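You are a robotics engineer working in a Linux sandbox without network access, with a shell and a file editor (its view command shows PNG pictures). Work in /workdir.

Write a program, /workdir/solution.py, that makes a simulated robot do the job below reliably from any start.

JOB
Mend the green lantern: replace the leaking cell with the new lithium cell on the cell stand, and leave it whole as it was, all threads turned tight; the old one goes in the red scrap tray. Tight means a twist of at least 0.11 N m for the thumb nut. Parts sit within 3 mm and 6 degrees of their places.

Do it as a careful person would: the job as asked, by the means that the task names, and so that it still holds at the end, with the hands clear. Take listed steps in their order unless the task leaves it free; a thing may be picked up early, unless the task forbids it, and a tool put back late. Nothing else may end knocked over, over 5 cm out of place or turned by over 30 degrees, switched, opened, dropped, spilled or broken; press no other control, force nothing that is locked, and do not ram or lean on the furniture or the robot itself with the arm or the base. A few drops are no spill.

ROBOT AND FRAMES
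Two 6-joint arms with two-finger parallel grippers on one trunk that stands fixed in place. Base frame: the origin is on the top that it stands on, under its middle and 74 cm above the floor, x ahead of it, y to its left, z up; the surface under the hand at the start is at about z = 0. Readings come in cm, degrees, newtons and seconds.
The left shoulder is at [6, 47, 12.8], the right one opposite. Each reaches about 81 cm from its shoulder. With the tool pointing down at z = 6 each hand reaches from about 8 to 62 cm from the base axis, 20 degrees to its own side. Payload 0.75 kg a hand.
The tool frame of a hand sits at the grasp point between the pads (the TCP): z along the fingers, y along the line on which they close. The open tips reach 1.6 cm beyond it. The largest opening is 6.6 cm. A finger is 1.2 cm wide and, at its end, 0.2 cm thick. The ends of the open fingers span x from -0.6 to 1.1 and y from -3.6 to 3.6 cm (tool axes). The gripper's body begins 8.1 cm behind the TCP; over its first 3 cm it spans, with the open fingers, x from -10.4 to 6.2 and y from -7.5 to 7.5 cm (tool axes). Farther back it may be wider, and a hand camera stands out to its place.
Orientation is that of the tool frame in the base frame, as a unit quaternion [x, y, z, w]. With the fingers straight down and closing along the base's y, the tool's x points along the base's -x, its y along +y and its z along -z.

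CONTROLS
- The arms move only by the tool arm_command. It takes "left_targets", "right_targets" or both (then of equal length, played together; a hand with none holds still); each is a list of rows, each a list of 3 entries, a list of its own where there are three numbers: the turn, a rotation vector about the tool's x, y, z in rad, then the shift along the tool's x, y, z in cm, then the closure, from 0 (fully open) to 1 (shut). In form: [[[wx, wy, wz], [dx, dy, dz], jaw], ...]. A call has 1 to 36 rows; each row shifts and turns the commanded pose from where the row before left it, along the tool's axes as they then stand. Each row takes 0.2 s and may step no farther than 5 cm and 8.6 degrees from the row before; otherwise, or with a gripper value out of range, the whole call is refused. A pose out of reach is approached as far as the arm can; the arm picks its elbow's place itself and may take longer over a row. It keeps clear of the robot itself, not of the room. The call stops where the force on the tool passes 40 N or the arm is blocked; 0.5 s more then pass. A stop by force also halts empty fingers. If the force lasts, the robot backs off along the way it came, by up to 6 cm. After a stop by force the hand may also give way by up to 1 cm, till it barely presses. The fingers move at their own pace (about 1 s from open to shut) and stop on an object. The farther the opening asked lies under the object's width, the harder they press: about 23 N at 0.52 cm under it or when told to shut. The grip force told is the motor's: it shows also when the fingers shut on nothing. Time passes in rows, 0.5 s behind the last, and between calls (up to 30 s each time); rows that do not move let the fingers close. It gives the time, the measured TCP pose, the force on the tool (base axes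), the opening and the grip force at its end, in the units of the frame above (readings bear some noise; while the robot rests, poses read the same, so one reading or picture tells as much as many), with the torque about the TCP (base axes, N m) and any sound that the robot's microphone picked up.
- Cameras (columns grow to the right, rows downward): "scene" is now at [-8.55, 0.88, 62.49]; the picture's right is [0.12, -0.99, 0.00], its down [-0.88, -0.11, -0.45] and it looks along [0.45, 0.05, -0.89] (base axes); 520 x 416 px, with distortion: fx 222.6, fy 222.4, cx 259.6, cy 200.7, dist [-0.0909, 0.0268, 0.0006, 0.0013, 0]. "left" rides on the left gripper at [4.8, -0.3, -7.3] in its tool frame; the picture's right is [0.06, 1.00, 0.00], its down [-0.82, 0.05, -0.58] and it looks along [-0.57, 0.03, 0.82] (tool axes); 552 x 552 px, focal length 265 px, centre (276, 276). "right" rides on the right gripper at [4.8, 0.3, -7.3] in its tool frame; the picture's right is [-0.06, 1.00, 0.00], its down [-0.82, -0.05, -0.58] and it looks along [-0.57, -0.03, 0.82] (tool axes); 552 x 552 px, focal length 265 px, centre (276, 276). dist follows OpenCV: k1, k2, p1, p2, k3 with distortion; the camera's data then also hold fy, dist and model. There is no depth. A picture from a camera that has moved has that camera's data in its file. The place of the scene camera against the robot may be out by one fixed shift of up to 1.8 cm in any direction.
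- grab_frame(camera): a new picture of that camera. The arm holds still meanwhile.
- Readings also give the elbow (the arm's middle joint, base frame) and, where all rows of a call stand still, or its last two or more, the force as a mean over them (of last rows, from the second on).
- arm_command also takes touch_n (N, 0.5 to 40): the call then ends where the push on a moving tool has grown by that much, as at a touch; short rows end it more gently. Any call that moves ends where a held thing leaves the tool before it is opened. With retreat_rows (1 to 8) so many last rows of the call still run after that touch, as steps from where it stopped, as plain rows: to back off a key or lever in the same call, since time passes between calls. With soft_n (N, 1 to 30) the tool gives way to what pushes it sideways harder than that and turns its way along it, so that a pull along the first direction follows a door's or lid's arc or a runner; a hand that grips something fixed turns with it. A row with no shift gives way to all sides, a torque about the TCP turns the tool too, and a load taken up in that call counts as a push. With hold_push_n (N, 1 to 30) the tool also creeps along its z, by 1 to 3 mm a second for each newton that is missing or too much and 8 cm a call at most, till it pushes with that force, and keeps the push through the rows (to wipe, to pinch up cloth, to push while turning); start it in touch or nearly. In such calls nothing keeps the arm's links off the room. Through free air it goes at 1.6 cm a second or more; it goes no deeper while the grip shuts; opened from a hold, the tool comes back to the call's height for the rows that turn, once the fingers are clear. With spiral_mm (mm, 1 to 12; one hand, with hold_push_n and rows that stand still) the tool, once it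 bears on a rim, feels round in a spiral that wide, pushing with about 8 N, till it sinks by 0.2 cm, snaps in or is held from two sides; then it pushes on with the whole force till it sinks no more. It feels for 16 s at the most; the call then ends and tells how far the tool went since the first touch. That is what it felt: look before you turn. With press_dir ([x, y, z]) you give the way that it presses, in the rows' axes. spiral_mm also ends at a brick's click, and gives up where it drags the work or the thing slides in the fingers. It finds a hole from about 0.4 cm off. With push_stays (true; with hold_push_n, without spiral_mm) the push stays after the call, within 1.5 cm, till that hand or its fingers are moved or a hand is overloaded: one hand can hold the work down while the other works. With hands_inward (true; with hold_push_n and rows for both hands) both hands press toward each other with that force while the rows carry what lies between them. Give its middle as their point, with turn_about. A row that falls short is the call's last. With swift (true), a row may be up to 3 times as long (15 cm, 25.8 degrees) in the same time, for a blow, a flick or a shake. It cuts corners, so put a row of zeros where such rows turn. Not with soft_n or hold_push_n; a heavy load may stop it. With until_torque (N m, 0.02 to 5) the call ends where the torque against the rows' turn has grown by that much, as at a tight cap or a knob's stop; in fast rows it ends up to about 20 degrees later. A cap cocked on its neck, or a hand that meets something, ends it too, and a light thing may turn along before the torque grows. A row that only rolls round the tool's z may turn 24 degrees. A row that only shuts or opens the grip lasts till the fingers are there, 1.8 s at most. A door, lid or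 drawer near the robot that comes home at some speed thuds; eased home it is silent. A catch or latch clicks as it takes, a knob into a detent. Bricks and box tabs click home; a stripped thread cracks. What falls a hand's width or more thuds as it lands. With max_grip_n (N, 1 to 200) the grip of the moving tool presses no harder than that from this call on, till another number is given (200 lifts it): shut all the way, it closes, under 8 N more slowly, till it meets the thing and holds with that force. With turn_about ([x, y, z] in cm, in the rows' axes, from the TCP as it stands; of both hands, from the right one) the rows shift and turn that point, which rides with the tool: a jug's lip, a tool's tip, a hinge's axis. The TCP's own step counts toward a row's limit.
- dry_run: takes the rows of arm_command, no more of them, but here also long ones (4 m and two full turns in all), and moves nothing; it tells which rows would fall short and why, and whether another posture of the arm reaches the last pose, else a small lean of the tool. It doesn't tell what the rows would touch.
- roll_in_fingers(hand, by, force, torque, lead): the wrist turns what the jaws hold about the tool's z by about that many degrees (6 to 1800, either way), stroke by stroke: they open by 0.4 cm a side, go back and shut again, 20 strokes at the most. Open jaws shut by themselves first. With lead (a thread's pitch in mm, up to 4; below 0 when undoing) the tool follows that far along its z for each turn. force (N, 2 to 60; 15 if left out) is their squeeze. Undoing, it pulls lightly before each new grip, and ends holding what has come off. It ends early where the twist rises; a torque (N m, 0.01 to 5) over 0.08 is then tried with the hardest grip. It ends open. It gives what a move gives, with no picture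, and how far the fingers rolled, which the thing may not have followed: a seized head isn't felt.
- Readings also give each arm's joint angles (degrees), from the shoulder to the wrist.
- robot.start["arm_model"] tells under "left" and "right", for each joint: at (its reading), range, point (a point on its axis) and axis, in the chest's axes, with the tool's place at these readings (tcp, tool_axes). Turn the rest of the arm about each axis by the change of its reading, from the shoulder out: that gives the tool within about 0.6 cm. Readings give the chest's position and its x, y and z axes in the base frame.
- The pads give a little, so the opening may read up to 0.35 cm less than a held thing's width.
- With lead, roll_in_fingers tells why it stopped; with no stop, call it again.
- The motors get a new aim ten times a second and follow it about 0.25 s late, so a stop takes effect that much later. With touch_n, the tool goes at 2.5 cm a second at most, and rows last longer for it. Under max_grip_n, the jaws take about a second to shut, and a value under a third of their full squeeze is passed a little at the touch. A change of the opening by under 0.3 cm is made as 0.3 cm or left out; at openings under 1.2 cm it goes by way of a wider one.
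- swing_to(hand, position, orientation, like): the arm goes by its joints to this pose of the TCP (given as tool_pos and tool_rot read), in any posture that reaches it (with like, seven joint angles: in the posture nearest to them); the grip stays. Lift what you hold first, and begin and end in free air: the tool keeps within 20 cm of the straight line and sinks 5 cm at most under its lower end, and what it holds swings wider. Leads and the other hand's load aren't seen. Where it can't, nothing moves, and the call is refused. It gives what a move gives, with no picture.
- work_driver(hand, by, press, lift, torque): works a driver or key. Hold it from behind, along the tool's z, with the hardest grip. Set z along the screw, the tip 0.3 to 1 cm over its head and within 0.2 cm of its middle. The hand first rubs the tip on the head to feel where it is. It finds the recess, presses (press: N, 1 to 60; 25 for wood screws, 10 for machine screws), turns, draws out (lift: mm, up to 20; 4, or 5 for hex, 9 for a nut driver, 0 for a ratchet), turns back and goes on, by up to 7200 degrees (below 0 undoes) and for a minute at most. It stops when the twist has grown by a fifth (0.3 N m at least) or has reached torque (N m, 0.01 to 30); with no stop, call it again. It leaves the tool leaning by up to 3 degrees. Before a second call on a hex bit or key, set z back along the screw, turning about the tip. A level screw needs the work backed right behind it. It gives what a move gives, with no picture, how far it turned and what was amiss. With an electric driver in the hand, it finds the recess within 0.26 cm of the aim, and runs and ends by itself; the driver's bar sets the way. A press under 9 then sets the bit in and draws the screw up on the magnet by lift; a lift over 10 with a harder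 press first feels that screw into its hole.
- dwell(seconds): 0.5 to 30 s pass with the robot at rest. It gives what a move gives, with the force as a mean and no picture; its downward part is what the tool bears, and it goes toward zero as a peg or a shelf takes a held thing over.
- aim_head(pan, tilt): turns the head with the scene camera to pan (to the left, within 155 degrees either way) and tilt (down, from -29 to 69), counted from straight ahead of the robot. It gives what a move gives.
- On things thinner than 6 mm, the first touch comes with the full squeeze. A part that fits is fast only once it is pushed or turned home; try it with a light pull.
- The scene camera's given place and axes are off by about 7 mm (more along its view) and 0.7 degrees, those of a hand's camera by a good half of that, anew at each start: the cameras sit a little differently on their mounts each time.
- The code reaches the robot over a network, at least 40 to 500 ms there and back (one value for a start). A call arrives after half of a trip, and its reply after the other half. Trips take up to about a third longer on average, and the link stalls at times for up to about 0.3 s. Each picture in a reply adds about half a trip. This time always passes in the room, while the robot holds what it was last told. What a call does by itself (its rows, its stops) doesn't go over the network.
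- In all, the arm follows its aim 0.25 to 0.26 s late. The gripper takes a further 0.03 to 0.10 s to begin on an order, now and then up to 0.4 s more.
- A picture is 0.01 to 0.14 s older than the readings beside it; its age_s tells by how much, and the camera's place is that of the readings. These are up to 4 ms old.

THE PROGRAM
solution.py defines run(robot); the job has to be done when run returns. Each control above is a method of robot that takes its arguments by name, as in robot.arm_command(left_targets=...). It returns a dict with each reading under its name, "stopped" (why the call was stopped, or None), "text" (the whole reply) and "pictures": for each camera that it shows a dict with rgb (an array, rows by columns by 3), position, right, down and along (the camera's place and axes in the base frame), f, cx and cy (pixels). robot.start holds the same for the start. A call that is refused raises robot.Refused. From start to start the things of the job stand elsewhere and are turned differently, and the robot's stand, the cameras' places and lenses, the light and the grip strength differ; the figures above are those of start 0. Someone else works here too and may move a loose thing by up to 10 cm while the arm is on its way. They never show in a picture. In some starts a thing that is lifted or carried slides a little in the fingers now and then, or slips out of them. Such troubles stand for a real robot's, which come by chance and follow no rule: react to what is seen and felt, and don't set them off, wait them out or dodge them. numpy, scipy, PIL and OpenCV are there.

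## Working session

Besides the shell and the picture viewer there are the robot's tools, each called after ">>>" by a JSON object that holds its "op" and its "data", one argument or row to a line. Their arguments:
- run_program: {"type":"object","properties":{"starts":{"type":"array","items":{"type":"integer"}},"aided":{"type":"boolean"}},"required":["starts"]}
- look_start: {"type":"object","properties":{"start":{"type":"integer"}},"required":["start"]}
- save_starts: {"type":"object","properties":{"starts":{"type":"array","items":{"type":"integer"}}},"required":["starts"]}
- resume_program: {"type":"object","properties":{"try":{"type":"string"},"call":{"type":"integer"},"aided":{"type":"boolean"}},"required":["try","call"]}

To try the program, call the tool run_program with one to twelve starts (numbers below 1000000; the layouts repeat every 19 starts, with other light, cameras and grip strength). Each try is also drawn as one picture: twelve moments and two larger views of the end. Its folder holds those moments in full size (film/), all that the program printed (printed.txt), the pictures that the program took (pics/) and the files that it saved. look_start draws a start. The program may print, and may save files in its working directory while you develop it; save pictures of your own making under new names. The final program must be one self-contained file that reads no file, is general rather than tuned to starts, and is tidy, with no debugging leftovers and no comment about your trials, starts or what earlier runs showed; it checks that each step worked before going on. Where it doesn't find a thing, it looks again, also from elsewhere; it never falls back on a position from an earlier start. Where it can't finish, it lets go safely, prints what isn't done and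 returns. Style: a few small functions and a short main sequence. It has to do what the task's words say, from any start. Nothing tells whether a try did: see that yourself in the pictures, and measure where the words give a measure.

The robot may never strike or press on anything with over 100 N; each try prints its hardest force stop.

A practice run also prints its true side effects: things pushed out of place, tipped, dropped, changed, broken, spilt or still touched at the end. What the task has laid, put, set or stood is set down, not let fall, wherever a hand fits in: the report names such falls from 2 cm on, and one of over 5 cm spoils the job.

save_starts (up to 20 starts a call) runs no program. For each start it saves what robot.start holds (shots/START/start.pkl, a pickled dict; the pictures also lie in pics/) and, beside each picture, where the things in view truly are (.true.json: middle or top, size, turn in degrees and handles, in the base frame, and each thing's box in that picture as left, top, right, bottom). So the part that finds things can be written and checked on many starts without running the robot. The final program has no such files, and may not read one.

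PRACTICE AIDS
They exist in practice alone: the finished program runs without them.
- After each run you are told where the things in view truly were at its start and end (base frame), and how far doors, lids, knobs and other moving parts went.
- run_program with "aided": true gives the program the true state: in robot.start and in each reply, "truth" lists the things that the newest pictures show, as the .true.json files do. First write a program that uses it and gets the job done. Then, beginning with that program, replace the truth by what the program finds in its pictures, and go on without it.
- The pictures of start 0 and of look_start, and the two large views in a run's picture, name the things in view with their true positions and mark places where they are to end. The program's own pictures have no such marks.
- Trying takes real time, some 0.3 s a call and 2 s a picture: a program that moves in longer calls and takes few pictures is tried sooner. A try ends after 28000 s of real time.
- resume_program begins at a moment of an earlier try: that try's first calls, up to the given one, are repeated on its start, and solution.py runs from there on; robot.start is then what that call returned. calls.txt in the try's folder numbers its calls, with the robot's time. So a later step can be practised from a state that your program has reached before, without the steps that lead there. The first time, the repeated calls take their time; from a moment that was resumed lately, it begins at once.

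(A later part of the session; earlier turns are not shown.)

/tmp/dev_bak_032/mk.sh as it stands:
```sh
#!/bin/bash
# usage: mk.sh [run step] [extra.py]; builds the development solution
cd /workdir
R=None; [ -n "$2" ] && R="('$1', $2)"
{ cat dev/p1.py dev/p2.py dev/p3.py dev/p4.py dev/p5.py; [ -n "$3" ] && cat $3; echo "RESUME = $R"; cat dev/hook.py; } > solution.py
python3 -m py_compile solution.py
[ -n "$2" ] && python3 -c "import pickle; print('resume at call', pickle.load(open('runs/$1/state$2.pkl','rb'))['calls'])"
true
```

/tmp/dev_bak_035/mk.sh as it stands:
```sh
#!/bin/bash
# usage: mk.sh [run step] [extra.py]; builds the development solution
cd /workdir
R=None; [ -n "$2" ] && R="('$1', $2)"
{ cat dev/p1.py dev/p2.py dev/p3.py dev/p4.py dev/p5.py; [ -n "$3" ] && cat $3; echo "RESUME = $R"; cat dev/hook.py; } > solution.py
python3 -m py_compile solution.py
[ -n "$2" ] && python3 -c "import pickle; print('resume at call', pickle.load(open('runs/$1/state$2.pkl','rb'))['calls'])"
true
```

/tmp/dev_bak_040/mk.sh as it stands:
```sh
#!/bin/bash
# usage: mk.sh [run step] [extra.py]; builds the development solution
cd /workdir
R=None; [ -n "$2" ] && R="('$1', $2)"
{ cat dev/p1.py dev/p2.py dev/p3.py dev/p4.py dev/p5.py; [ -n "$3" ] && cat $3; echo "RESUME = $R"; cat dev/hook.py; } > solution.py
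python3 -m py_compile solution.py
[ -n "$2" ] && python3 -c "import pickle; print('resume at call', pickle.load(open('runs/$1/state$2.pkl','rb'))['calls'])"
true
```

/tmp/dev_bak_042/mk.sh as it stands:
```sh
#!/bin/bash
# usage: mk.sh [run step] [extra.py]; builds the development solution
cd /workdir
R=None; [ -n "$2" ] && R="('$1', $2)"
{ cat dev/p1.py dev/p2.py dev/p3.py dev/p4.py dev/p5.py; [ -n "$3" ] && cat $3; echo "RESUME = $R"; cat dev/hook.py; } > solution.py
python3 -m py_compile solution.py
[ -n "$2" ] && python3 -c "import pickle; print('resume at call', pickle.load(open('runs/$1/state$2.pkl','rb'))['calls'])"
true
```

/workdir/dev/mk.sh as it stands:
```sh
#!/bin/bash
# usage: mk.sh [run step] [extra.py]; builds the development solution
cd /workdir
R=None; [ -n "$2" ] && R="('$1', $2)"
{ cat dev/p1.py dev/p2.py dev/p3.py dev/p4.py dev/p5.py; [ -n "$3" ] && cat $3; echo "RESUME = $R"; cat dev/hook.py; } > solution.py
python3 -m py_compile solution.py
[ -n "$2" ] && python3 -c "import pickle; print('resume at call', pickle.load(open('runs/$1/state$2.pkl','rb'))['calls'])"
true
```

>>> {"op": "run_program", "data": {
  "starts": [1000,1001,1002,1003,1004,1005,1006,1007,1008,1009,1010,1011],
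  "aided": false
}}

```text
start 1000: the program ran to its end; ended at 1060 s after 577 calls; force stops 0; side effects: none; picture: runs/043_start1000/film.png
truly, at the start (base frame, cm): lantern base middle [17.3, 12.8, 7.6], turned -78.0 degrees; lithium cell middle [39.8, 10.1, 3.3], turned -3.0 degrees; cell cover middle [17.3, 12.8, 5.9], turned -78.0 degrees; reflector disc middle [17.3, 12.8, 8.1], turned -78.0 degrees; lantern globe middle [17.3, 12.8, 10.1], turned -78.0 degrees; lantern hood middle [17.3, 12.8, 13.0], turned -78.0 degrees; thumb nut middle [17.3, 12.8, 14.8], turned -78.0 degrees; red scrap tray top [32.7, -1.5, 0.4], turned -173.0 degrees; light bulb middle [25.0, -43.0, 2.9], turned -8.0 degrees; cell stand middle [32.0, 30.0, 1.0], turned -90.0 degrees; travel adapter middle [45.0, 17.0, 2.3], turned -82.0 degrees
truly, at the end (base frame, cm): lantern base middle [18.4, 11.0, 7.6], turned -79.0 degrees; cell cover middle [18.5, 11.0, 5.9], turned -79.0 degrees; reflector disc middle [18.5, 11.0, 8.1], turned -79.0 degrees; lantern globe middle [18.5, 11.0, 10.1], turned -79.0 degrees; lantern hood middle [18.5, 11.0, 13.0], turned -79.0 degrees; thumb nut middle [18.4, 11.0, 14.8], turned -127.0 degrees; leaking cell middle [29.6, -1.0, 3.7], turned 115.0 degrees; light bulb middle [25.0, -43.0, 2.9], turned -8.0 degrees; cell stand middle [32.0, 30.0, 1.0], turned -90.0 degrees; travel adapter middle [45.0, 17.0, 2.3], turned -82.0 degrees
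The lantern is mended.

start 1001: the program ran to its end; ended at 1518 s after 778 calls; force stops 0; side effects: none; picture: runs/043_start1001/film.png
truly, at the start (base frame, cm): lantern base middle [30.8, 2.8, 7.6], turned -128.0 degrees; lithium cell middle [44.8, -4.2, 3.3], turned 69.0 degrees; cell cover middle [30.8, 2.8, 5.9], turned -128.0 degrees; reflector disc middle [30.8, 2.8, 8.1], turned -128.0 degrees; diode tower middle [30.8, 2.8, 10.3], turned -128.0 degrees; lantern globe middle [30.8, 2.8, 10.1], turned -128.0 degrees; lantern hood middle [30.8, 2.8, 13.0], turned -128.0 degrees; thumb nut middle [30.8, 2.8, 14.8], turned -128.0 degrees; red scrap tray top [32.5, -30.0, 0.4], turned -90.0 degrees; cell stand middle [32.0, 20.0, 1.0], turned -90.0 degrees; travel adapter middle [45.0, 7.0, 2.3], turned -82.0 degrees; scrap tray middle [32.5, -30.0, 1.4], turned -90.0 degrees; leaflet middle [61.1, -1.0, 13.3], turned -84.0 degrees
truly, at the end (base frame, cm): lantern base middle [30.9, 2.8, 7.6], turned -129.0 degrees; cell cover middle [30.8, 2.8, 5.9], turned -129.0 degrees; reflector disc middle [30.8, 2.9, 8.1], turned -129.0 degrees; lantern globe middle [30.8, 2.8, 10.1], turned -128.0 degrees; lantern hood middle [30.8, 2.9, 13.0], turned -128.0 degrees; thumb nut middle [30.9, 2.8, 14.8], turned 172.0 degrees; leaking cell middle [31.6, -32.7, 3.7], turned 28.0 degrees; red scrap tray top [32.5, -30.0, 0.4], turned -90.0 degrees; light bulb middle [25.0, -53.0, 2.9], turned -8.0 degrees; scrap tray middle [32.5, -30.0, 1.4], turned -90.0 degrees; cell stand middle [32.0, 20.0, 1.0], turned -90.0 degrees
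The lantern is mended.

start 1002: the program ran to its end; ended at 1822 s after 768 calls; force stops 0; side effects: none; picture: runs/043_start1002/film.png
truly, at the start (base frame, cm): lantern base middle [35.7, 7.1, 7.6], turned -67.0 degrees; lithium cell middle [17.3, 1.6, 3.3], turned 140.0 degrees; cell cover middle [35.7, 7.1, 5.9], turned -67.0 degrees; reflector disc middle [35.7, 7.1, 8.1], turned -67.0 degrees; diode tower middle [35.7, 7.1, 10.3], turned -67.0 degrees; lantern globe middle [35.7, 7.1, 10.1], turned -67.0 degrees; lantern hood middle [35.7, 7.1, 13.0], turned -67.0 degrees; thumb nut middle [35.7, 7.1, 14.8], turned -67.0 degrees; red scrap tray top [40.0, -7.7, 0.4], turned 14.0 degrees; cell stand middle [32.0, 20.0, 1.0], turned -90.0 degrees; scrap tray middle [40.0, -7.7, 1.4], turned 14.0 degrees; travel adapter middle [45.0, 7.0, 2.3], turned -82.0 degrees; leaflet middle [60.9, 3.4, 13.3], turned -87.0 degrees
truly, at the end (base frame, cm): lantern base middle [35.8, 7.1, 7.6], turned -67.0 degrees; cell cover middle [35.7, 7.0, 5.9], turned -66.0 degrees; reflector disc middle [35.7, 7.0, 8.1], turned -66.0 degrees; lantern globe middle [35.7, 7.0, 10.1], turned -67.0 degrees; lantern hood middle [35.7, 7.1, 13.0], turned -66.0 degrees; thumb nut middle [35.8, 7.1, 14.8], turned -142.0 degrees; leaking cell middle [37.3, -9.2, 3.7], turned 76.0 degrees; red scrap tray top [40.0, -7.7, 0.4], turned 14.0 degrees; light bulb middle [25.0, -53.0, 2.9], turned -8.0 degrees; cell stand middle [32.0, 20.0, 1.0], turned -90.0 degrees
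The lantern is mended.

start 1003: the program ran to its end; ended at 1433 s after 758 calls; force stops 0; side effects: none; picture: runs/043_start1003/film.png
truly, at the start (base frame, cm): lantern base middle [30.8, 0.1, 7.6], turned -109.0 degrees; lithium cell middle [19.9, 1.0, 3.3], turned -175.0 degrees; cell cover middle [30.8, 0.1, 5.9], turned -109.0 degrees; reflector disc middle [30.8, 0.1, 8.1], turned -109.0 degrees; diode tower middle [30.8, 0.1, 10.3], turned -109.0 degrees; lantern globe middle [30.8, 0.1, 10.1], turned -109.0 degrees; lantern hood middle [30.8, 0.1, 13.0], turned -109.0 degrees; thumb nut middle [30.8, 0.1, 14.8], turned -109.0 degrees; red scrap tray top [27.5, -35.0, 0.4], turned -90.0 degrees; travel adapter middle [40.0, 2.0, 2.3], turned -82.0 degrees; cell stand middle [27.0, 15.0, 1.0], turned -90.0 degrees; scrap tray middle [27.5, -35.0, 1.4], turned -90.0 degrees; leaflet middle [54.8, -13.1, 13.3], turned -90.0 degrees
truly, at the end (base frame, cm): lantern base middle [31.0, 0.0, 7.6], turned -108.0 degrees; cell cover middle [31.0, 0.0, 5.9], turned -109.0 degrees; reflector disc middle [31.0, 0.0, 8.1], turned -111.0 degrees; lantern globe middle [31.0, 0.0, 10.1], turned -109.0 degrees; lantern hood middle [30.9, -0.1, 13.0], turned -108.0 degrees; thumb nut middle [31.0, 0.0, 14.8], turned 168.0 degrees; leaking cell middle [26.6, -38.3, 3.7], turned 124.0 degrees; red scrap tray top [27.5, -35.0, 0.4], turned -90.0 degrees; scrap tray middle [27.5, -35.0, 1.4], turned -90.0 degrees; light bulb middle [20.0, -58.0, 2.9], turned -8.0 degrees; cell stand middle [27.0, 15.0, 1.0], turned -90.0 degrees; leaflet middle [54.8, -13.1, 13.3], turned -90.0 degrees
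The lantern is mended.

start 1004: the program ran to its end; ended at 1403 s after 648 calls; force stops 0; side effects: none; picture: runs/043_start1004/film.png
truly, at the start (base frame, cm): lantern base middle [43.6, 20.2, 7.6], turned -57.0 degrees; lithium cell middle [22.8, 3.9, 3.3], turned -50.0 degrees; cell cover middle [43.6, 20.2, 5.9], turned -57.0 degrees; reflector disc middle [43.6, 20.2, 8.1], turned -57.0 degrees; diode tower middle [43.6, 20.2, 10.3], turned -57.0 degrees; lantern globe middle [43.6, 20.2, 10.1], turned -57.0 degrees; lantern hood middle [43.6, 20.2, 13.0], turned -57.0 degrees; thumb nut middle [43.6, 20.2, 14.8], turned -57.0 degrees; red scrap tray top [31.8, -13.3, 0.4], turned -139.0 degrees; cell stand middle [32.0, 15.0, 1.0], turned -90.0 degrees; light bulb middle [25.0, -58.0, 2.9], turned -8.0 degrees; travel adapter middle [45.0, 2.0, 2.3], turned -82.0 degrees
truly, at the end (base frame, cm): lantern base middle [44.7, 20.0, 7.6], turned -49.0 degrees; cell cover middle [44.8, 20.0, 5.9], turned -49.0 degrees; reflector disc middle [44.7, 20.1, 8.1], turned -44.0 degrees; diode tower middle [44.7, 20.1, 10.2], turned -45.0 degrees; lantern globe middle [44.8, 20.1, 10.1], turned -46.0 degrees; lantern hood middle [44.8, 20.0, 13.0], turned -45.0 degrees; thumb nut middle [44.7, 20.0, 14.8], turned -95.0 degrees; leaking cell middle [30.3, -15.7, 3.7], turned 136.0 degrees; red scrap tray top [31.8, -13.3, 0.4], turned -139.0 degrees; light bulb middle [25.0, -58.0, 2.9], turned -8.0 degrees; scrap tray middle [31.8, -13.3, 1.4], turned -139.0 degrees; cell stand middle [32.0, 15.0, 1.0], turned -90.0 degrees; leaflet middle [61.1, -14.9, 13.3], turned -94.0 degrees
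The lantern is mended.

start 1005: the program ran to its end; ended at 1123 s after 582 calls; force stops 0; side effects: none; picture: runs/043_start1005/film.png
truly, at the start (base frame, cm): lantern base middle [16.0, 15.0, 7.6], turned -48.0 degrees; lithium cell middle [38.8, 9.2, 3.3], turned -141.0 degrees; cell cover middle [16.0, 15.0, 5.9], turned -48.0 degrees; reflector disc middle [16.0, 15.0, 8.1], turned -48.0 degrees; lantern globe middle [16.0, 15.0, 10.1], turned -48.0 degrees; lantern hood middle [16.0, 15.0, 13.0], turned -48.0 degrees; thumb nut middle [16.0, 15.0, 14.8], turned -48.0 degrees; red scrap tray top [25.4, -5.0, 0.4], turned -7.0 degrees; light bulb middle [25.0, -58.0, 2.9], turned -8.0 degrees; cell stand middle [32.0, 15.0, 1.0], turned -90.0 degrees
truly, at the end (base frame, cm): lantern base middle [16.3, 13.5, 7.6], turned -57.0 degrees; cell cover middle [16.4, 13.5, 5.9], turned -57.0 degrees; reflector disc middle [16.3, 13.5, 8.1], turned -57.0 degrees; lantern globe middle [16.3, 13.4, 10.1], turned -58.0 degrees; lantern hood middle [16.4, 13.4, 13.0], turned -57.0 degrees; thumb nut middle [16.3, 13.5, 14.8], turned -119.0 degrees; leaking cell middle [22.5, -3.5, 3.7], turned 108.0 degrees; red scrap tray top [25.4, -5.0, 0.4], turned -7.0 degrees; light bulb middle [25.0, -58.0, 2.9], turned -8.0 degrees; cell stand middle [32.0, 15.0, 1.0], turned -90.0 degrees
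The lantern is mended.

start 1006: the program ran to its end; ended at 1410 s after 690 calls; force stops 0; side effects: none; picture: runs/043_start1006/film.png
truly, at the start (base frame, cm): lantern base middle [42.3, -8.7, 7.6], turned -20.0 degrees; lithium cell middle [32.0, 4.7, 3.3], turned -142.0 degrees; cell cover middle [42.3, -8.7, 5.9], turned -20.0 degrees; reflector disc middle [42.3, -8.7, 8.1], turned -20.0 degrees; diode tower middle [42.3, -8.7, 10.3], turned -20.0 degrees; lantern globe middle [42.3, -8.7, 10.1], turned -20.0 degrees; lantern hood middle [42.3, -8.7, 13.0], turned -20.0 degrees; thumb nut middle [42.3, -8.7, 14.8], turned -20.0 degrees; red scrap tray top [32.5, -30.0, 0.4], turned -90.0 degrees; scrap tray middle [32.5, -30.0, 1.4], turned -90.0 degrees; travel adapter middle [45.0, 7.0, 2.3], turned -82.0 degrees; cell stand middle [32.0, 20.0, 1.0], turned -90.0 degrees; leaflet middle [62.4, 3.3, 13.3], turned -92.0 degrees; light bulb middle [25.0, -53.0, 2.9], turned -8.0 degrees
truly, at the end (base frame, cm): lantern base middle [42.3, -8.6, 7.6], turned -20.0 degrees; lithium cell middle [44.2, -9.2, 3.8], turned -45.0 degrees; cell cover middle [42.3, -8.6, 5.9], turned -20.0 degrees; reflector disc middle [42.3, -8.6, 8.1], turned -20.0 degrees; diode tower middle [42.3, -8.7, 10.2], turned -20.0 degrees; lantern globe middle [42.3, -8.6, 10.1], turned -20.0 degrees; lantern hood middle [42.2, -8.6, 13.0], turned -21.0 degrees; thumb nut middle [42.3, -8.6, 14.8], turned -110.0 degrees; leaking cell middle [31.4, -32.9, 3.7], turned -152.0 degrees; red scrap tray top [32.5, -30.0, 0.4], turned -90.0 degrees; light bulb middle [25.0, -53.0, 2.9], turned -8.0 degrees; scrap tray middle [32.5, -30.0, 1.4], turned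 -90.0 degrees; cell stand middle [32.0, 20.0, 1.0], turned -90.0 degrees
The lantern is mended.

start 1007: the program ran to its end; ended at 1624 s after 860 calls; force stops 0; side effects: none; picture: runs/043_start1007/film.png
truly, at the start (base frame, cm): lantern base middle [29.8, 1.1, 7.6], turned -91.0 degrees; lithium cell middle [32.4, 14.2, 3.3], turned -135.0 degrees; cell cover middle [29.8, 1.1, 5.9], turned -91.0 degrees; reflector disc middle [29.8, 1.1, 8.1], turned -91.0 degrees; diode tower middle [29.8, 1.1, 10.3], turned -91.0 degrees; lantern globe middle [29.8, 1.1, 10.1], turned -91.0 degrees; lantern hood middle [29.8, 1.1, 13.0], turned -91.0 degrees; thumb nut middle [29.8, 1.1, 14.8], turned -91.0 degrees; red scrap tray top [32.5, -25.0, 0.4], turned -90.0 degrees; scrap tray middle [32.5, -25.0, 1.4], turned -90.0 degrees; travel adapter middle [45.0, 12.0, 2.3], turned -82.0 degrees; cell stand middle [32.0, 25.0, 1.0], turned -90.0 degrees; leaflet middle [63.1, -7.1, 13.3], turned -91.0 degrees; light bulb middle [25.0, -48.0, 2.9], turned -8.0 degrees
truly, at the end (base frame, cm): lantern base middle [29.2, 3.5, 7.6], turned 84.0 degrees; cell cover middle [29.2, 3.5, 5.9], turned 84.0 degrees; reflector disc middle [29.2, 3.5, 8.1], turned 83.0 degrees; lantern globe middle [29.2, 3.4, 10.1], turned 86.0 degrees; lantern hood middle [29.2, 3.5, 13.0], turned 85.0 degrees; thumb nut middle [29.2, 3.5, 14.8], turned -166.0 degrees; leaking cell middle [32.0, -28.0, 3.7], turned 61.0 degrees; red scrap tray top [32.5, -25.0, 0.4], turned -90.0 degrees; light bulb middle [25.0, -48.0, 2.9], turned -8.0 degrees; cell stand middle [32.0, 25.0, 1.0], turned -90.0 degrees; scrap tray middle [32.5, -25.0, 1.4], turned -90.0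 degrees; travel adapter middle [45.0, 12.0, 2.3], turned -82.0 degrees
Trying to take off the thumb nut: the thumb nut has slipped from the fingers.
Trying to take off the thumb nut: the left arm was stopped: stopped in row 12 (left hand): the held thing left the tool; the commanded pose is now the measured one.
Trying to take off the thumb nut: the thumb nut does not come off.
Trying to take off the thumb nut: the thumb nut has slipped from the fingers.
The lantern is mended.

start 1008: the program ran to its end; ended at 1424 s after 668 calls; force stops 0; side effects: none; picture: runs/043_start1008/film.png
truly, at the start (base frame, cm): lantern base middle [26.8, 8.4, 7.6], turned -51.0 degrees; lithium cell middle [24.6, 18.1, 3.3], turned -48.0 degrees; cell cover middle [26.8, 8.4, 5.9], turned -51.0 degrees; reflector disc middle [26.8, 8.4, 8.1], turned -51.0 degrees; diode tower middle [26.8, 8.4, 10.3], turned -51.0 degrees; lantern globe middle [26.8, 8.4, 10.1], turned -51.0 degrees; lantern hood middle [26.8, 8.4, 13.0], turned -51.0 degrees; thumb nut middle [26.8, 8.4, 14.8], turned -51.0 degrees; red scrap tray top [34.0, -9.5, 0.4], turned 58.0 degrees; cell stand middle [32.0, 25.0, 1.0], turned -90.0 degrees; scrap tray middle [34.0, -9.5, 1.4], turned 58.0 degrees; travel adapter middle [45.0, 12.0, 2.3], turned -82.0 degrees; leaflet middle [60.3, 11.9, 13.3], turned -86.0 degrees
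truly, at the end (base frame, cm): lantern base middle [27.4, 6.5, 7.6], turned -45.0 degrees; cell cover middle [27.4, 6.5, 5.9], turned -45.0 degrees; reflector disc middle [27.4, 6.6, 8.1], turned -47.0 degrees; lantern globe middle [27.4, 6.5, 10.1], turned -46.0 degrees; lantern hood middle [27.4, 6.6, 13.0], turned -46.0 degrees; thumb nut middle [27.4, 6.5, 14.8], turned -43.0 degrees; leaking cell middle [31.7, -11.7, 3.7], turned 79.0 degrees; red scrap tray top [34.0, -9.5, 0.4], turned 58.0 degrees; light bulb middle [25.0, -48.0, 2.9], turned -8.0 degrees; cell stand middle [32.0, 25.0, 1.0], turned -90.0 degrees; travel adapter middle [45.0, 12.0, 2.3], turned -82.0 degrees; scrap tray middle [34.0, -9.5, 1.4], turned 58.0 degrees
The lantern is mended.

start 1009: the program ran to its end; ended at 1544 s after 759 calls; force stops 0; side effects: none; picture: runs/043_start1009/film.png
truly, at the start (base frame, cm): lantern base middle [32.6, 1.9, 7.6], turned -78.0 degrees; lithium cell middle [28.1, 12.1, 3.3], turned -43.0 degrees; cell cover middle [32.6, 1.9, 5.9], turned -78.0 degrees; reflector disc middle [32.6, 1.9, 8.1], turned -78.0 degrees; lantern globe middle [32.6, 1.9, 10.1], turned -78.0 degrees; lantern hood middle [32.6, 1.9, 13.0], turned -78.0 degrees; thumb nut middle [32.6, 1.9, 14.8], turned -78.0 degrees; red scrap tray top [32.5, -25.0, 0.4], turned -90.0 degrees; travel adapter middle [45.0, 12.0, 2.3], turned -82.0 degrees; scrap tray middle [32.5, -25.0, 1.4], turned -90.0 degrees; cell stand middle [32.0, 25.0, 1.0], turned -90.0 degrees; leaflet middle [60.2, -3.1, 13.3], turned -89.0 degrees
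truly, at the end (base frame, cm): lantern base middle [32.6, 1.9, 7.6], turned -78.0 degrees; cell cover middle [32.6, 1.9, 5.9], turned -78.0 degrees; reflector disc middle [32.6, 1.9, 8.1], turned -80.0 degrees; lantern globe middle [32.6, 1.9, 10.1], turned -80.0 degrees; lantern hood middle [32.6, 2.0, 13.0], turned -84.0 degrees; thumb nut middle [32.6, 1.9, 14.8], turned -150.0 degrees; leaking cell middle [31.9, -28.0, 3.7], turned 9.0 degrees; red scrap tray top [32.5, -25.0, 0.4], turned -90.0 degrees; light bulb middle [25.0, -48.0, 2.9], turned -8.0 degrees; cell stand middle [32.0, 25.0, 1.0], turned -90.0 degrees; scrap tray middle [32.5, -25.0, 1.4], turned -90.0 degrees; travel adapter middle [45.0, 12.0, 2.3], turned -82.0 degrees
The lantern is mended.

start 1010: the program ran to its end; ended at 1566 s after 722 calls; force stops 0; side effects: none; picture: runs/043_start1010/film.png
truly, at the start (base frame, cm): lantern base middle [20.2, 2.8, 7.6], turned -38.0 degrees; lithium cell middle [16.4, 14.7, 3.3], turned -63.0 degrees; cell cover middle [20.2, 2.8, 5.9], turned -38.0 degrees; reflector disc middle [20.2, 2.8, 8.1], turned -38.0 degrees; diode tower middle [20.2, 2.8, 10.3], turned -38.0 degrees; lantern globe middle [20.2, 2.8, 10.1], turned -38.0 degrees; lantern hood middle [20.2, 2.8, 13.0], turned -38.0 degrees; thumb nut middle [20.2, 2.8, 14.8], turned -38.0 degrees; red scrap tray top [39.3, -7.2, 0.4], turned -171.0 degrees; cell stand middle [32.0, 20.0, 1.0], turned -90.0 degrees; scrap tray middle [39.3, -7.2, 1.4], turned -171.0 degrees; travel adapter middle [45.0, 7.0, 2.3], turned -82.0 degrees; leaflet middle [60.8, -0.7, 13.3], turned -91.0 degrees
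truly, at the end (base frame, cm): lantern base middle [20.3, 2.7, 7.6], turned -38.0 degrees; cell cover middle [20.3, 2.7, 5.9], turned -38.0 degrees; reflector disc middle [20.2, 2.6, 8.1], turned -31.0 degrees; lantern globe middle [20.3, 2.5, 10.1], turned -39.0 degrees; lantern hood middle [20.2, 2.7, 13.0], turned -37.0 degrees; thumb nut middle [20.3, 2.7, 14.8], turned -91.0 degrees; leaking cell middle [36.2, -8.9, 3.7], turned 116.0 degrees; red scrap tray top [39.3, -7.2, 0.4], turned -171.0 degrees; light bulb middle [25.0, -53.0, 2.9], turned -8.0 degrees; cell stand middle [32.0, 20.0, 1.0], turned -90.0 degrees
The lantern is mended.

start 1011: the program ran to its end; ended at 2519 s after 1318 calls; force stops 0; side effects: none; picture: runs/043_start1011/film.png
truly, at the start (base frame, cm): lantern base middle [31.5, 8.9, 7.6], turned -136.0 degrees; lithium cell middle [29.8, 16.8, 3.3], turned -18.0 degrees; cell cover middle [31.5, 8.9, 5.9], turned -136.0 degrees; reflector disc middle [31.5, 8.9, 8.1], turned -136.0 degrees; diode tower middle [31.5, 8.9, 10.3], turned -136.0 degrees; lantern globe middle [31.5, 8.9, 10.1], turned -136.0 degrees; lantern hood middle [31.5, 8.9, 13.0], turned -136.0 degrees; thumb nut middle [31.5, 8.9, 14.8], turned -136.0 degrees; red scrap tray top [32.5, -25.0, 0.4], turned -90.0 degrees; cell stand middle [32.0, 25.0, 1.0], turned -90.0 degrees; travel adapter middle [45.0, 12.0, 2.3], turned -82.0 degrees; scrap tray middle [32.5, -25.0, 1.4], turned -90.0 degrees; leaflet middle [59.0, -5.3, 13.3], turned -92.0 degrees
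truly, at the end (base frame, cm): lantern base middle [32.2, 8.3, 7.6], turned -131.0 degrees; lithium cell middle [33.5, 9.9, 3.8], turned -131.0 degrees; lithium cell middle [30.8, 6.8, 3.8], turned -75.0 degrees; cell cover middle [19.3, 2.1, 1.7], turned -74.0 degrees; reflector disc middle [19.3, 2.1, 3.9], turned -76.0 degrees; lantern globe middle [19.3, 2.1, 5.9], turned -75.0 degrees; lantern hood middle [19.3, 2.1, 8.8], turned -76.0 degrees; thumb nut middle [23.4, 21.1, 0.8], turned -171.0 degrees; leaking cell middle [31.5, -27.8, 3.7], turned 68.0 degrees; red scrap tray top [32.5, -25.0, 0.4], turned -90.0 degrees; light bulb middle [25.0, -48.0, 2.9], turned -8.0 degrees; cell stand middle [32.0, 25.0, 1.0], turned -90.0 degrees; scrap tray middle [32.5, -25.0, 1.4], turned -90.0 degrees; travel adapter middle [45.0, 12.0, 2.3], turned -82.0 degrees
Trying to put the cover back with all that stands on it: the cover does not go in.
Trying to put the cover back with all that stands on it: the cover does not go in.
Trying to put the cover back with all that stands on it: something is in the way of the left hand.
Trying to put the cover back with all that stands on it: the cover does not stand where it was put.
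Trying to put the cover back with all that stands on it: the cover does not go in.
Not done: put the cover back with all that stands on it; put back what has come off the cover; put the thumb nut on the rod; turn the thumb nut tight; stand the lantern where it was.
```

View /workdir/runs/043_start1011/film.png

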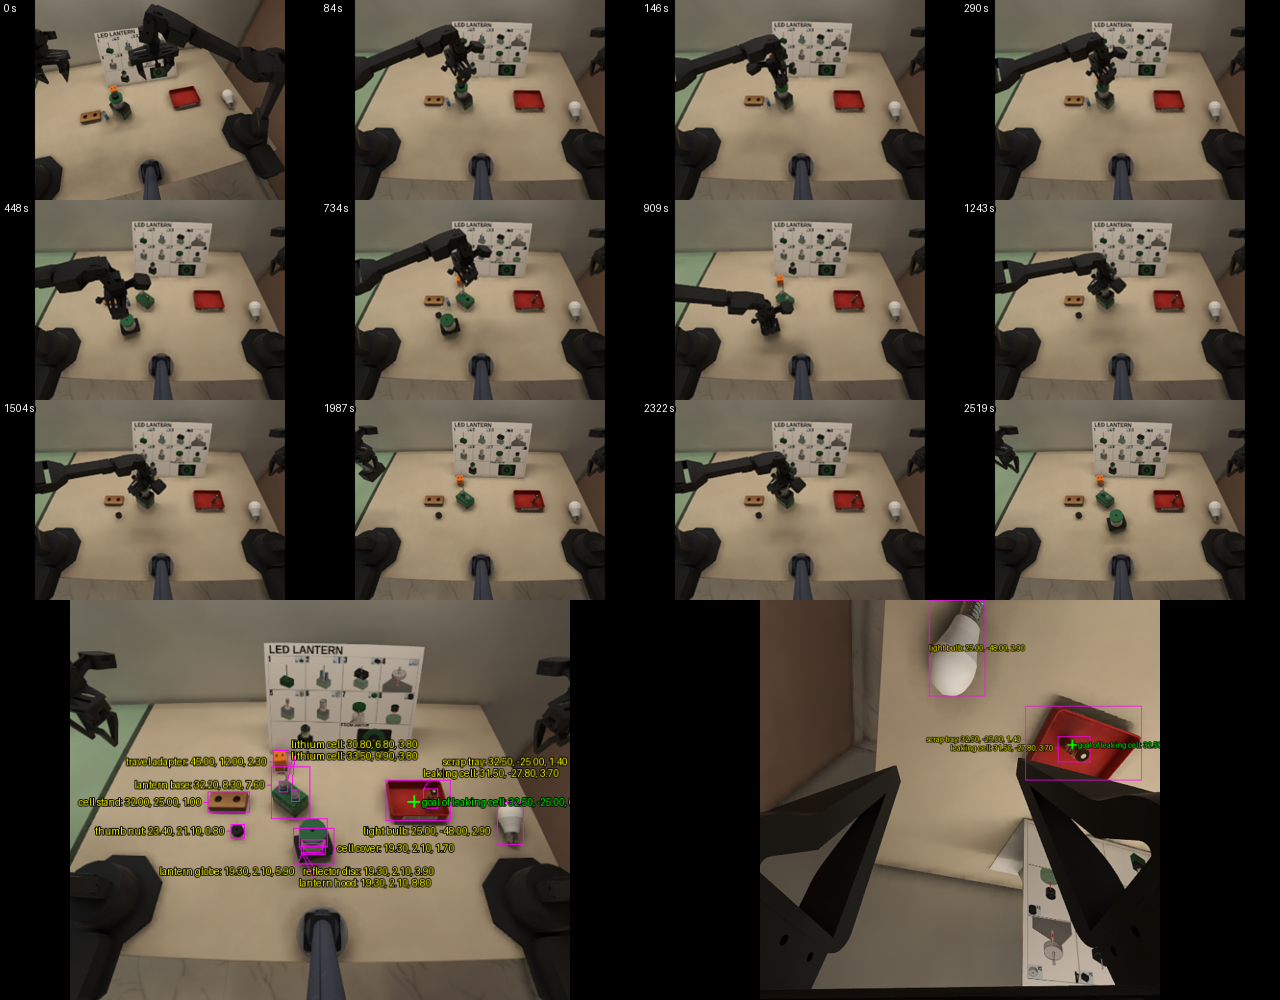

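View /workdir/runs/043_start1007/film.png

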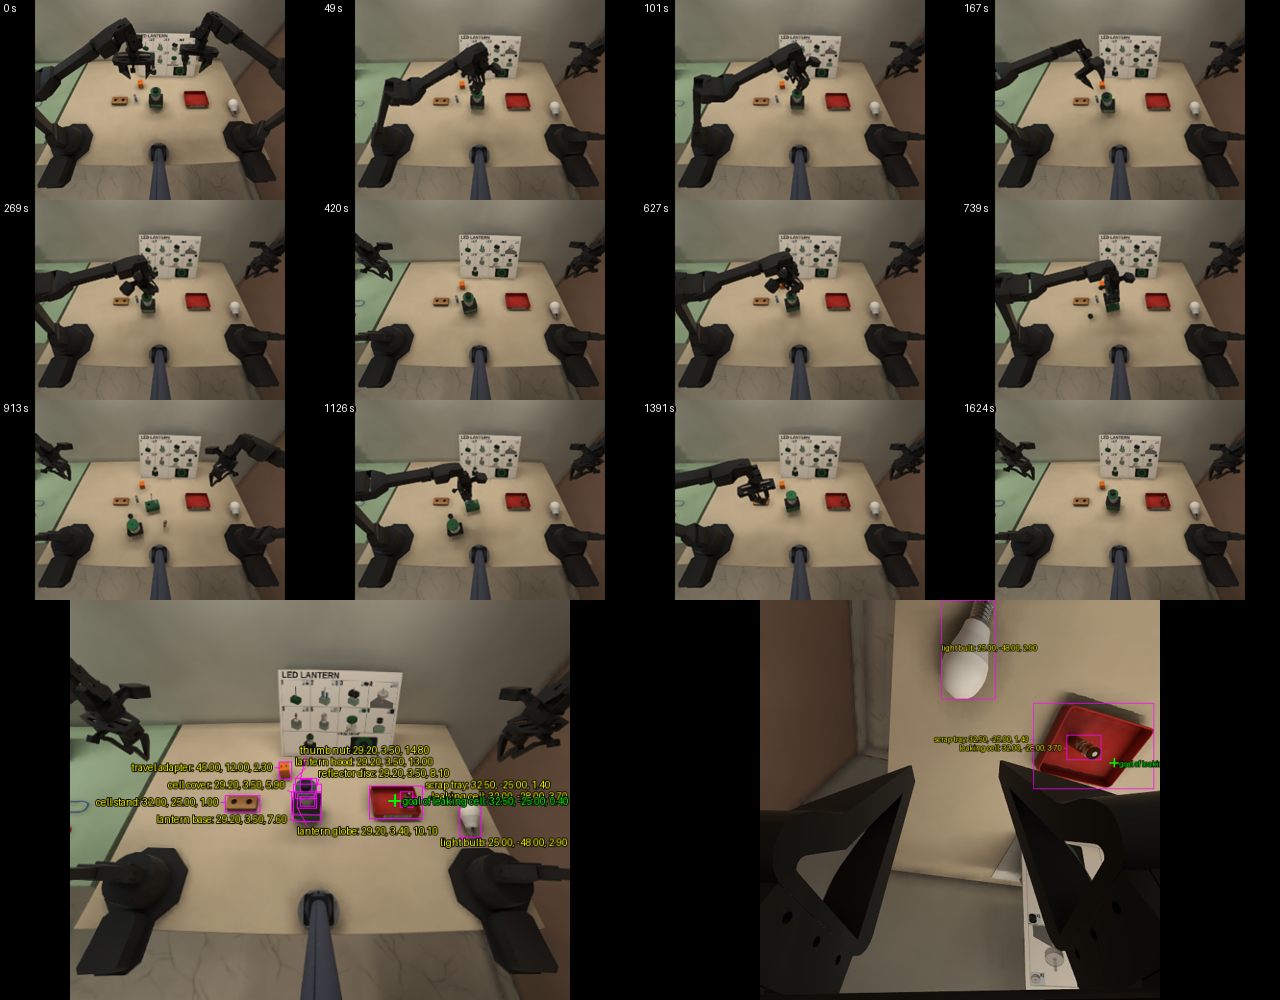

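```bash
cd /workdir && ls runs/043_start1011 runs/043_start1011/pics | head -30; ls runs/043_start1011/pics | wc -l; head -5 runs/043_start1011/calls.txt | cut -c1-300; cat dev/L.sh dev/lg.sh dev/view.py
```

```text
runs/043_start1011:
calls.txt
film
film.png
pics
printed.txt
solution.py

runs/043_start1011/pics:
000_left.json
000_left.png
000_right.json
000_right.png
000_scene.json
000_scene.png
005_scene.json
005_scene.png
011_left.json
011_left.png
014_left.json
014_left.png
018_left.json
018_left.png
022_left.json
022_left.png
026_left.json
026_left.png
030_left.json
030_left.png
034_left.json
350
1 4.6 s arm_command
2 11.1 s arm_command
3 12.4 s aim_head
4 12.6 s grab_frame
5 14.3 s arm_command
#!/bin/bash
awk -v a=$2 -v b=$3 '$1>=a && $1<=b' /workdir/runs/$1/log.txt | cut -c1-${4:-160} | sed 's/  */ /g'
#!/bin/bash
# usage: lg.sh run nth-trouble lines-before [lines-after]
f=/workdir/runs/$1/log.txt; n=$(grep -n "TROUBLE\|CRASH" $f | sed -n "${2}p" | cut -d: -f1)
sed -n "$((n-$3)),$((n+${4:-0}))p" $f | cut -c1-200 | sed 's/  */ /g'
"""usage: view.py run out.png n [n ...] [--crop half] [--nofit] [--size S] [--cols C]"""
import sys, pickle, numpy as np, cv2
exec(open('/workdir/dev/p1.py').read()); exec(open('/workdir/dev/p2.py').read())
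sys.path.insert(0, '/workdir/dev')
from mont import mont
def load(run): return pickle.load(open(f'/workdir/runs/{run}/pics.pkl', 'rb'))
def mkview(p):
    rgb = cv2.imdecode(p['rgb'], 1)
    v = View(dict(rgb=rgb, f=p['f'], cx=p.get('cx', 276), cy=p.get('cy', 276)), p['pose'])
    v.clear = np.unpackbits(p['clear'])[:v.clear.size].reshape(v.clear.shape)
    return v
def draw(p, crop=None, fits=True, S=3, which=None, gain=1.3):
    v = mkview(p); im = cv2.resize(np.clip(v.rgb * gain, 0, 255).astype(np.uint8), None, fx=S, fy=S, interpolation=cv2.INTER_CUBIC); c = np.array([276, 276])
    cols = [(255, 255, 0), (255, 0, 255), (0, 255, 255), (255, 128, 0)]
    for k, f in enumerate(p['fits'] if which is None else [p['fits'][which]]):
        sh = [Solid(*s) for s in f['shape']]; ot = [([Solid(*s) for s in a], b) for a, b in f['others']]
        pts, _ = v.edges(sh, f['pose'], ot); px = v.pixels(apply(f['pose'], pts))
        if len(px): c = np.clip(px, 0, 552).mean(0)
        if fits:
            for q in px: cv2.circle(im, tuple(np.round((q + 0.5) * S - 0.5).astype(int)), 1, cols[k % 4], -1)
    if crop:
        x, y = np.clip(c, crop, 552 - crop).astype(int); im = im[(y - crop) * S:(y + crop) * S, (x - crop) * S:(x + crop) * S]
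    return np.ascontiguousarray(im[::-1, ::-1])
if __name__ == '__main__':
    import argparse
    ap = argparse.ArgumentParser(); ap.add_argument('run'); ap.add_argument('out'); ap.add_argument('n', type=int, nargs='+')
    ap.add_argument('--crop', type=int); ap.add_argument('--nofit', action='store_true'); ap.add_argument('--size', type=int, default=500); ap.add_argument('--cols', type=int, default=3); ap.add_argument('--which', type=int); ap.add_argument('--gain', type=float, default=1.3)
    a = ap.parse_args(); P = load(a.run)
    mont([draw(P[n], a.crop, not a.nofit, which=a.which, gain=a.gain) for n in a.n], a.out, a.cols, a.size, labels=[f"#{n} " + ' '.join('%.2f' % f['quality'] for f in P[n]['fits']) for n in a.n])
```

```bash
cd /workdir && dev/mk.sh && cp -r dev /tmp/dev_bak_043 && tail -3 solution.py
```

```text
        say('CRASH', traceback.format_exc()); print(traceback.format_exc()[-300:])
    finally:
        say('END cpu', time.process_time() - t0, 'pics', len(DEV.pics)); pickle.dump(DEV.pics, open('pics.pkl', 'wb'))
```

>>> {"op": "run_program", "data": {
  "starts": [1007,1011],
  "aided": true
}}

```text
start 1007: the program ran to its end; ended at 1637 s after 865 calls; force stops 0; side effects: none; picture: runs/044_start1007/film.png
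truly, at the start (base frame, cm): lantern base middle [29.8, 1.1, 7.6], turned -91.0 degrees; lithium cell middle [32.4, 14.2, 3.3], turned -135.0 degrees; cell cover middle [29.8, 1.1, 5.9], turned -91.0 degrees; reflector disc middle [29.8, 1.1, 8.1], turned -91.0 degrees; diode tower middle [29.8, 1.1, 10.3], turned -91.0 degrees; lantern globe middle [29.8, 1.1, 10.1], turned -91.0 degrees; lantern hood middle [29.8, 1.1, 13.0], turned -91.0 degrees; thumb nut middle [29.8, 1.1, 14.8], turned -91.0 degrees; red scrap tray top [32.5, -25.0, 0.4], turned -90.0 degrees; scrap tray middle [32.5, -25.0, 1.4], turned -90.0 degrees; travel adapter middle [45.0, 12.0, 2.3], turned -82.0 degrees; cell stand middle [32.0, 25.0, 1.0], turned -90.0 degrees; leaflet middle [63.1, -7.1, 13.3], turned -91.0 degrees; light bulb middle [25.0, -48.0, 2.9], turned -8.0 degrees
truly, at the end (base frame, cm): lantern base middle [29.6, 1.1, 7.6], turned -90.0 degrees; cell cover middle [29.6, 1.1, 5.9], turned -91.0 degrees; reflector disc middle [29.6, 1.1, 8.1], turned -91.0 degrees; lantern globe middle [29.6, 1.1, 10.1], turned -92.0 degrees; lantern hood middle [29.6, 1.1, 13.0], turned -95.0 degrees; thumb nut middle [29.6, 1.1, 14.8], turned -178.0 degrees; leaking cell middle [31.5, -28.0, 3.7], turned -65.0 degrees; red scrap tray top [32.5, -25.0, 0.4], turned -90.0 degrees; light bulb middle [25.0, -48.0, 2.9], turned -8.0 degrees; cell stand middle [32.0, 25.0, 1.0], turned -90.0 degrees; scrap tray middle [32.5, -25.0, 1.4], turned -90.0 degrees; travel adapter middle [45.0, 12.0, 2.3], turned -82.0 degrees
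Trying to put the leaking cell in the tray: the leaking cell has slipped from the fingers.
The lantern is mended.

start 1011: the program ran to its end; ended at 2548 s after 1337 calls; force stops 0; side effects: none; picture: runs/044_start1011/film.png
truly, at the start (base frame, cm): lantern base middle [31.5, 8.9, 7.6], turned -136.0 degrees; lithium cell middle [29.8, 16.8, 3.3], turned -18.0 degrees; cell cover middle [31.5, 8.9, 5.9], turned -136.0 degrees; reflector disc middle [31.5, 8.9, 8.1], turned -136.0 degrees; diode tower middle [31.5, 8.9, 10.3], turned -136.0 degrees; lantern globe middle [31.5, 8.9, 10.1], turned -136.0 degrees; lantern hood middle [31.5, 8.9, 13.0], turned -136.0 degrees; thumb nut middle [31.5, 8.9, 14.8], turned -136.0 degrees; red scrap tray top [32.5, -25.0, 0.4], turned -90.0 degrees; cell stand middle [32.0, 25.0, 1.0], turned -90.0 degrees; travel adapter middle [45.0, 12.0, 2.3], turned -82.0 degrees; scrap tray middle [32.5, -25.0, 1.4], turned -90.0 degrees; leaflet middle [59.0, -5.3, 13.3], turned -92.0 degrees
truly, at the end (base frame, cm): lantern base middle [31.9, 8.2, 7.6], turned -132.0 degrees; lithium cell middle [33.3, 9.8, 3.8], turned -132.0 degrees; lithium cell middle [30.5, 6.7, 3.8], turned -80.0 degrees; cell cover middle [19.3, 1.9, 1.7], turned -76.0 degrees; reflector disc middle [19.4, 1.8, 3.9], turned -77.0 degrees; diode tower middle [18.6, 2.2, 6.1], turned -80.0 degrees; lantern globe middle [11.8, 20.8, 2.5], turned -79.0 degrees; lantern hood middle [19.2, 14.2, 1.0], turned -72.0 degrees; thumb nut middle [23.4, 21.1, 0.8], turned -178.0 degrees; leaking cell middle [31.8, -27.6, 3.7], turned 64.0 degrees; red scrap tray top [32.5, -25.0, 0.4], turned -90.0 degrees; light bulb middle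 [25.0, -48.0, 2.9], turned -8.0 degrees; cell stand middle [32.0, 25.0, 1.0], turned -90.0 degrees; scrap tray middle [32.5, -25.0, 1.4], turned -90.0 degrees; travel adapter middle [45.0, 12.0, 2.3], turned -82.0 degrees
Trying to put the cover back with all that stands on it: the cover does not go in.
Trying to put the cover back with all that stands on it: the cover does not go in.
Trying to put the cover back with all that stands on it: the cover does not go in.
Trying to put the cover back with all that stands on it: the cover has slipped from the fingers.
Trying to put the cover back with all that stands on it: the globe does not stand where it was put.
Not done: put the cover back with all that stands on it; put back what has come off the cover; put the thumb nut on the rod; turn the thumb nut tight; stand the lantern where it was.
```

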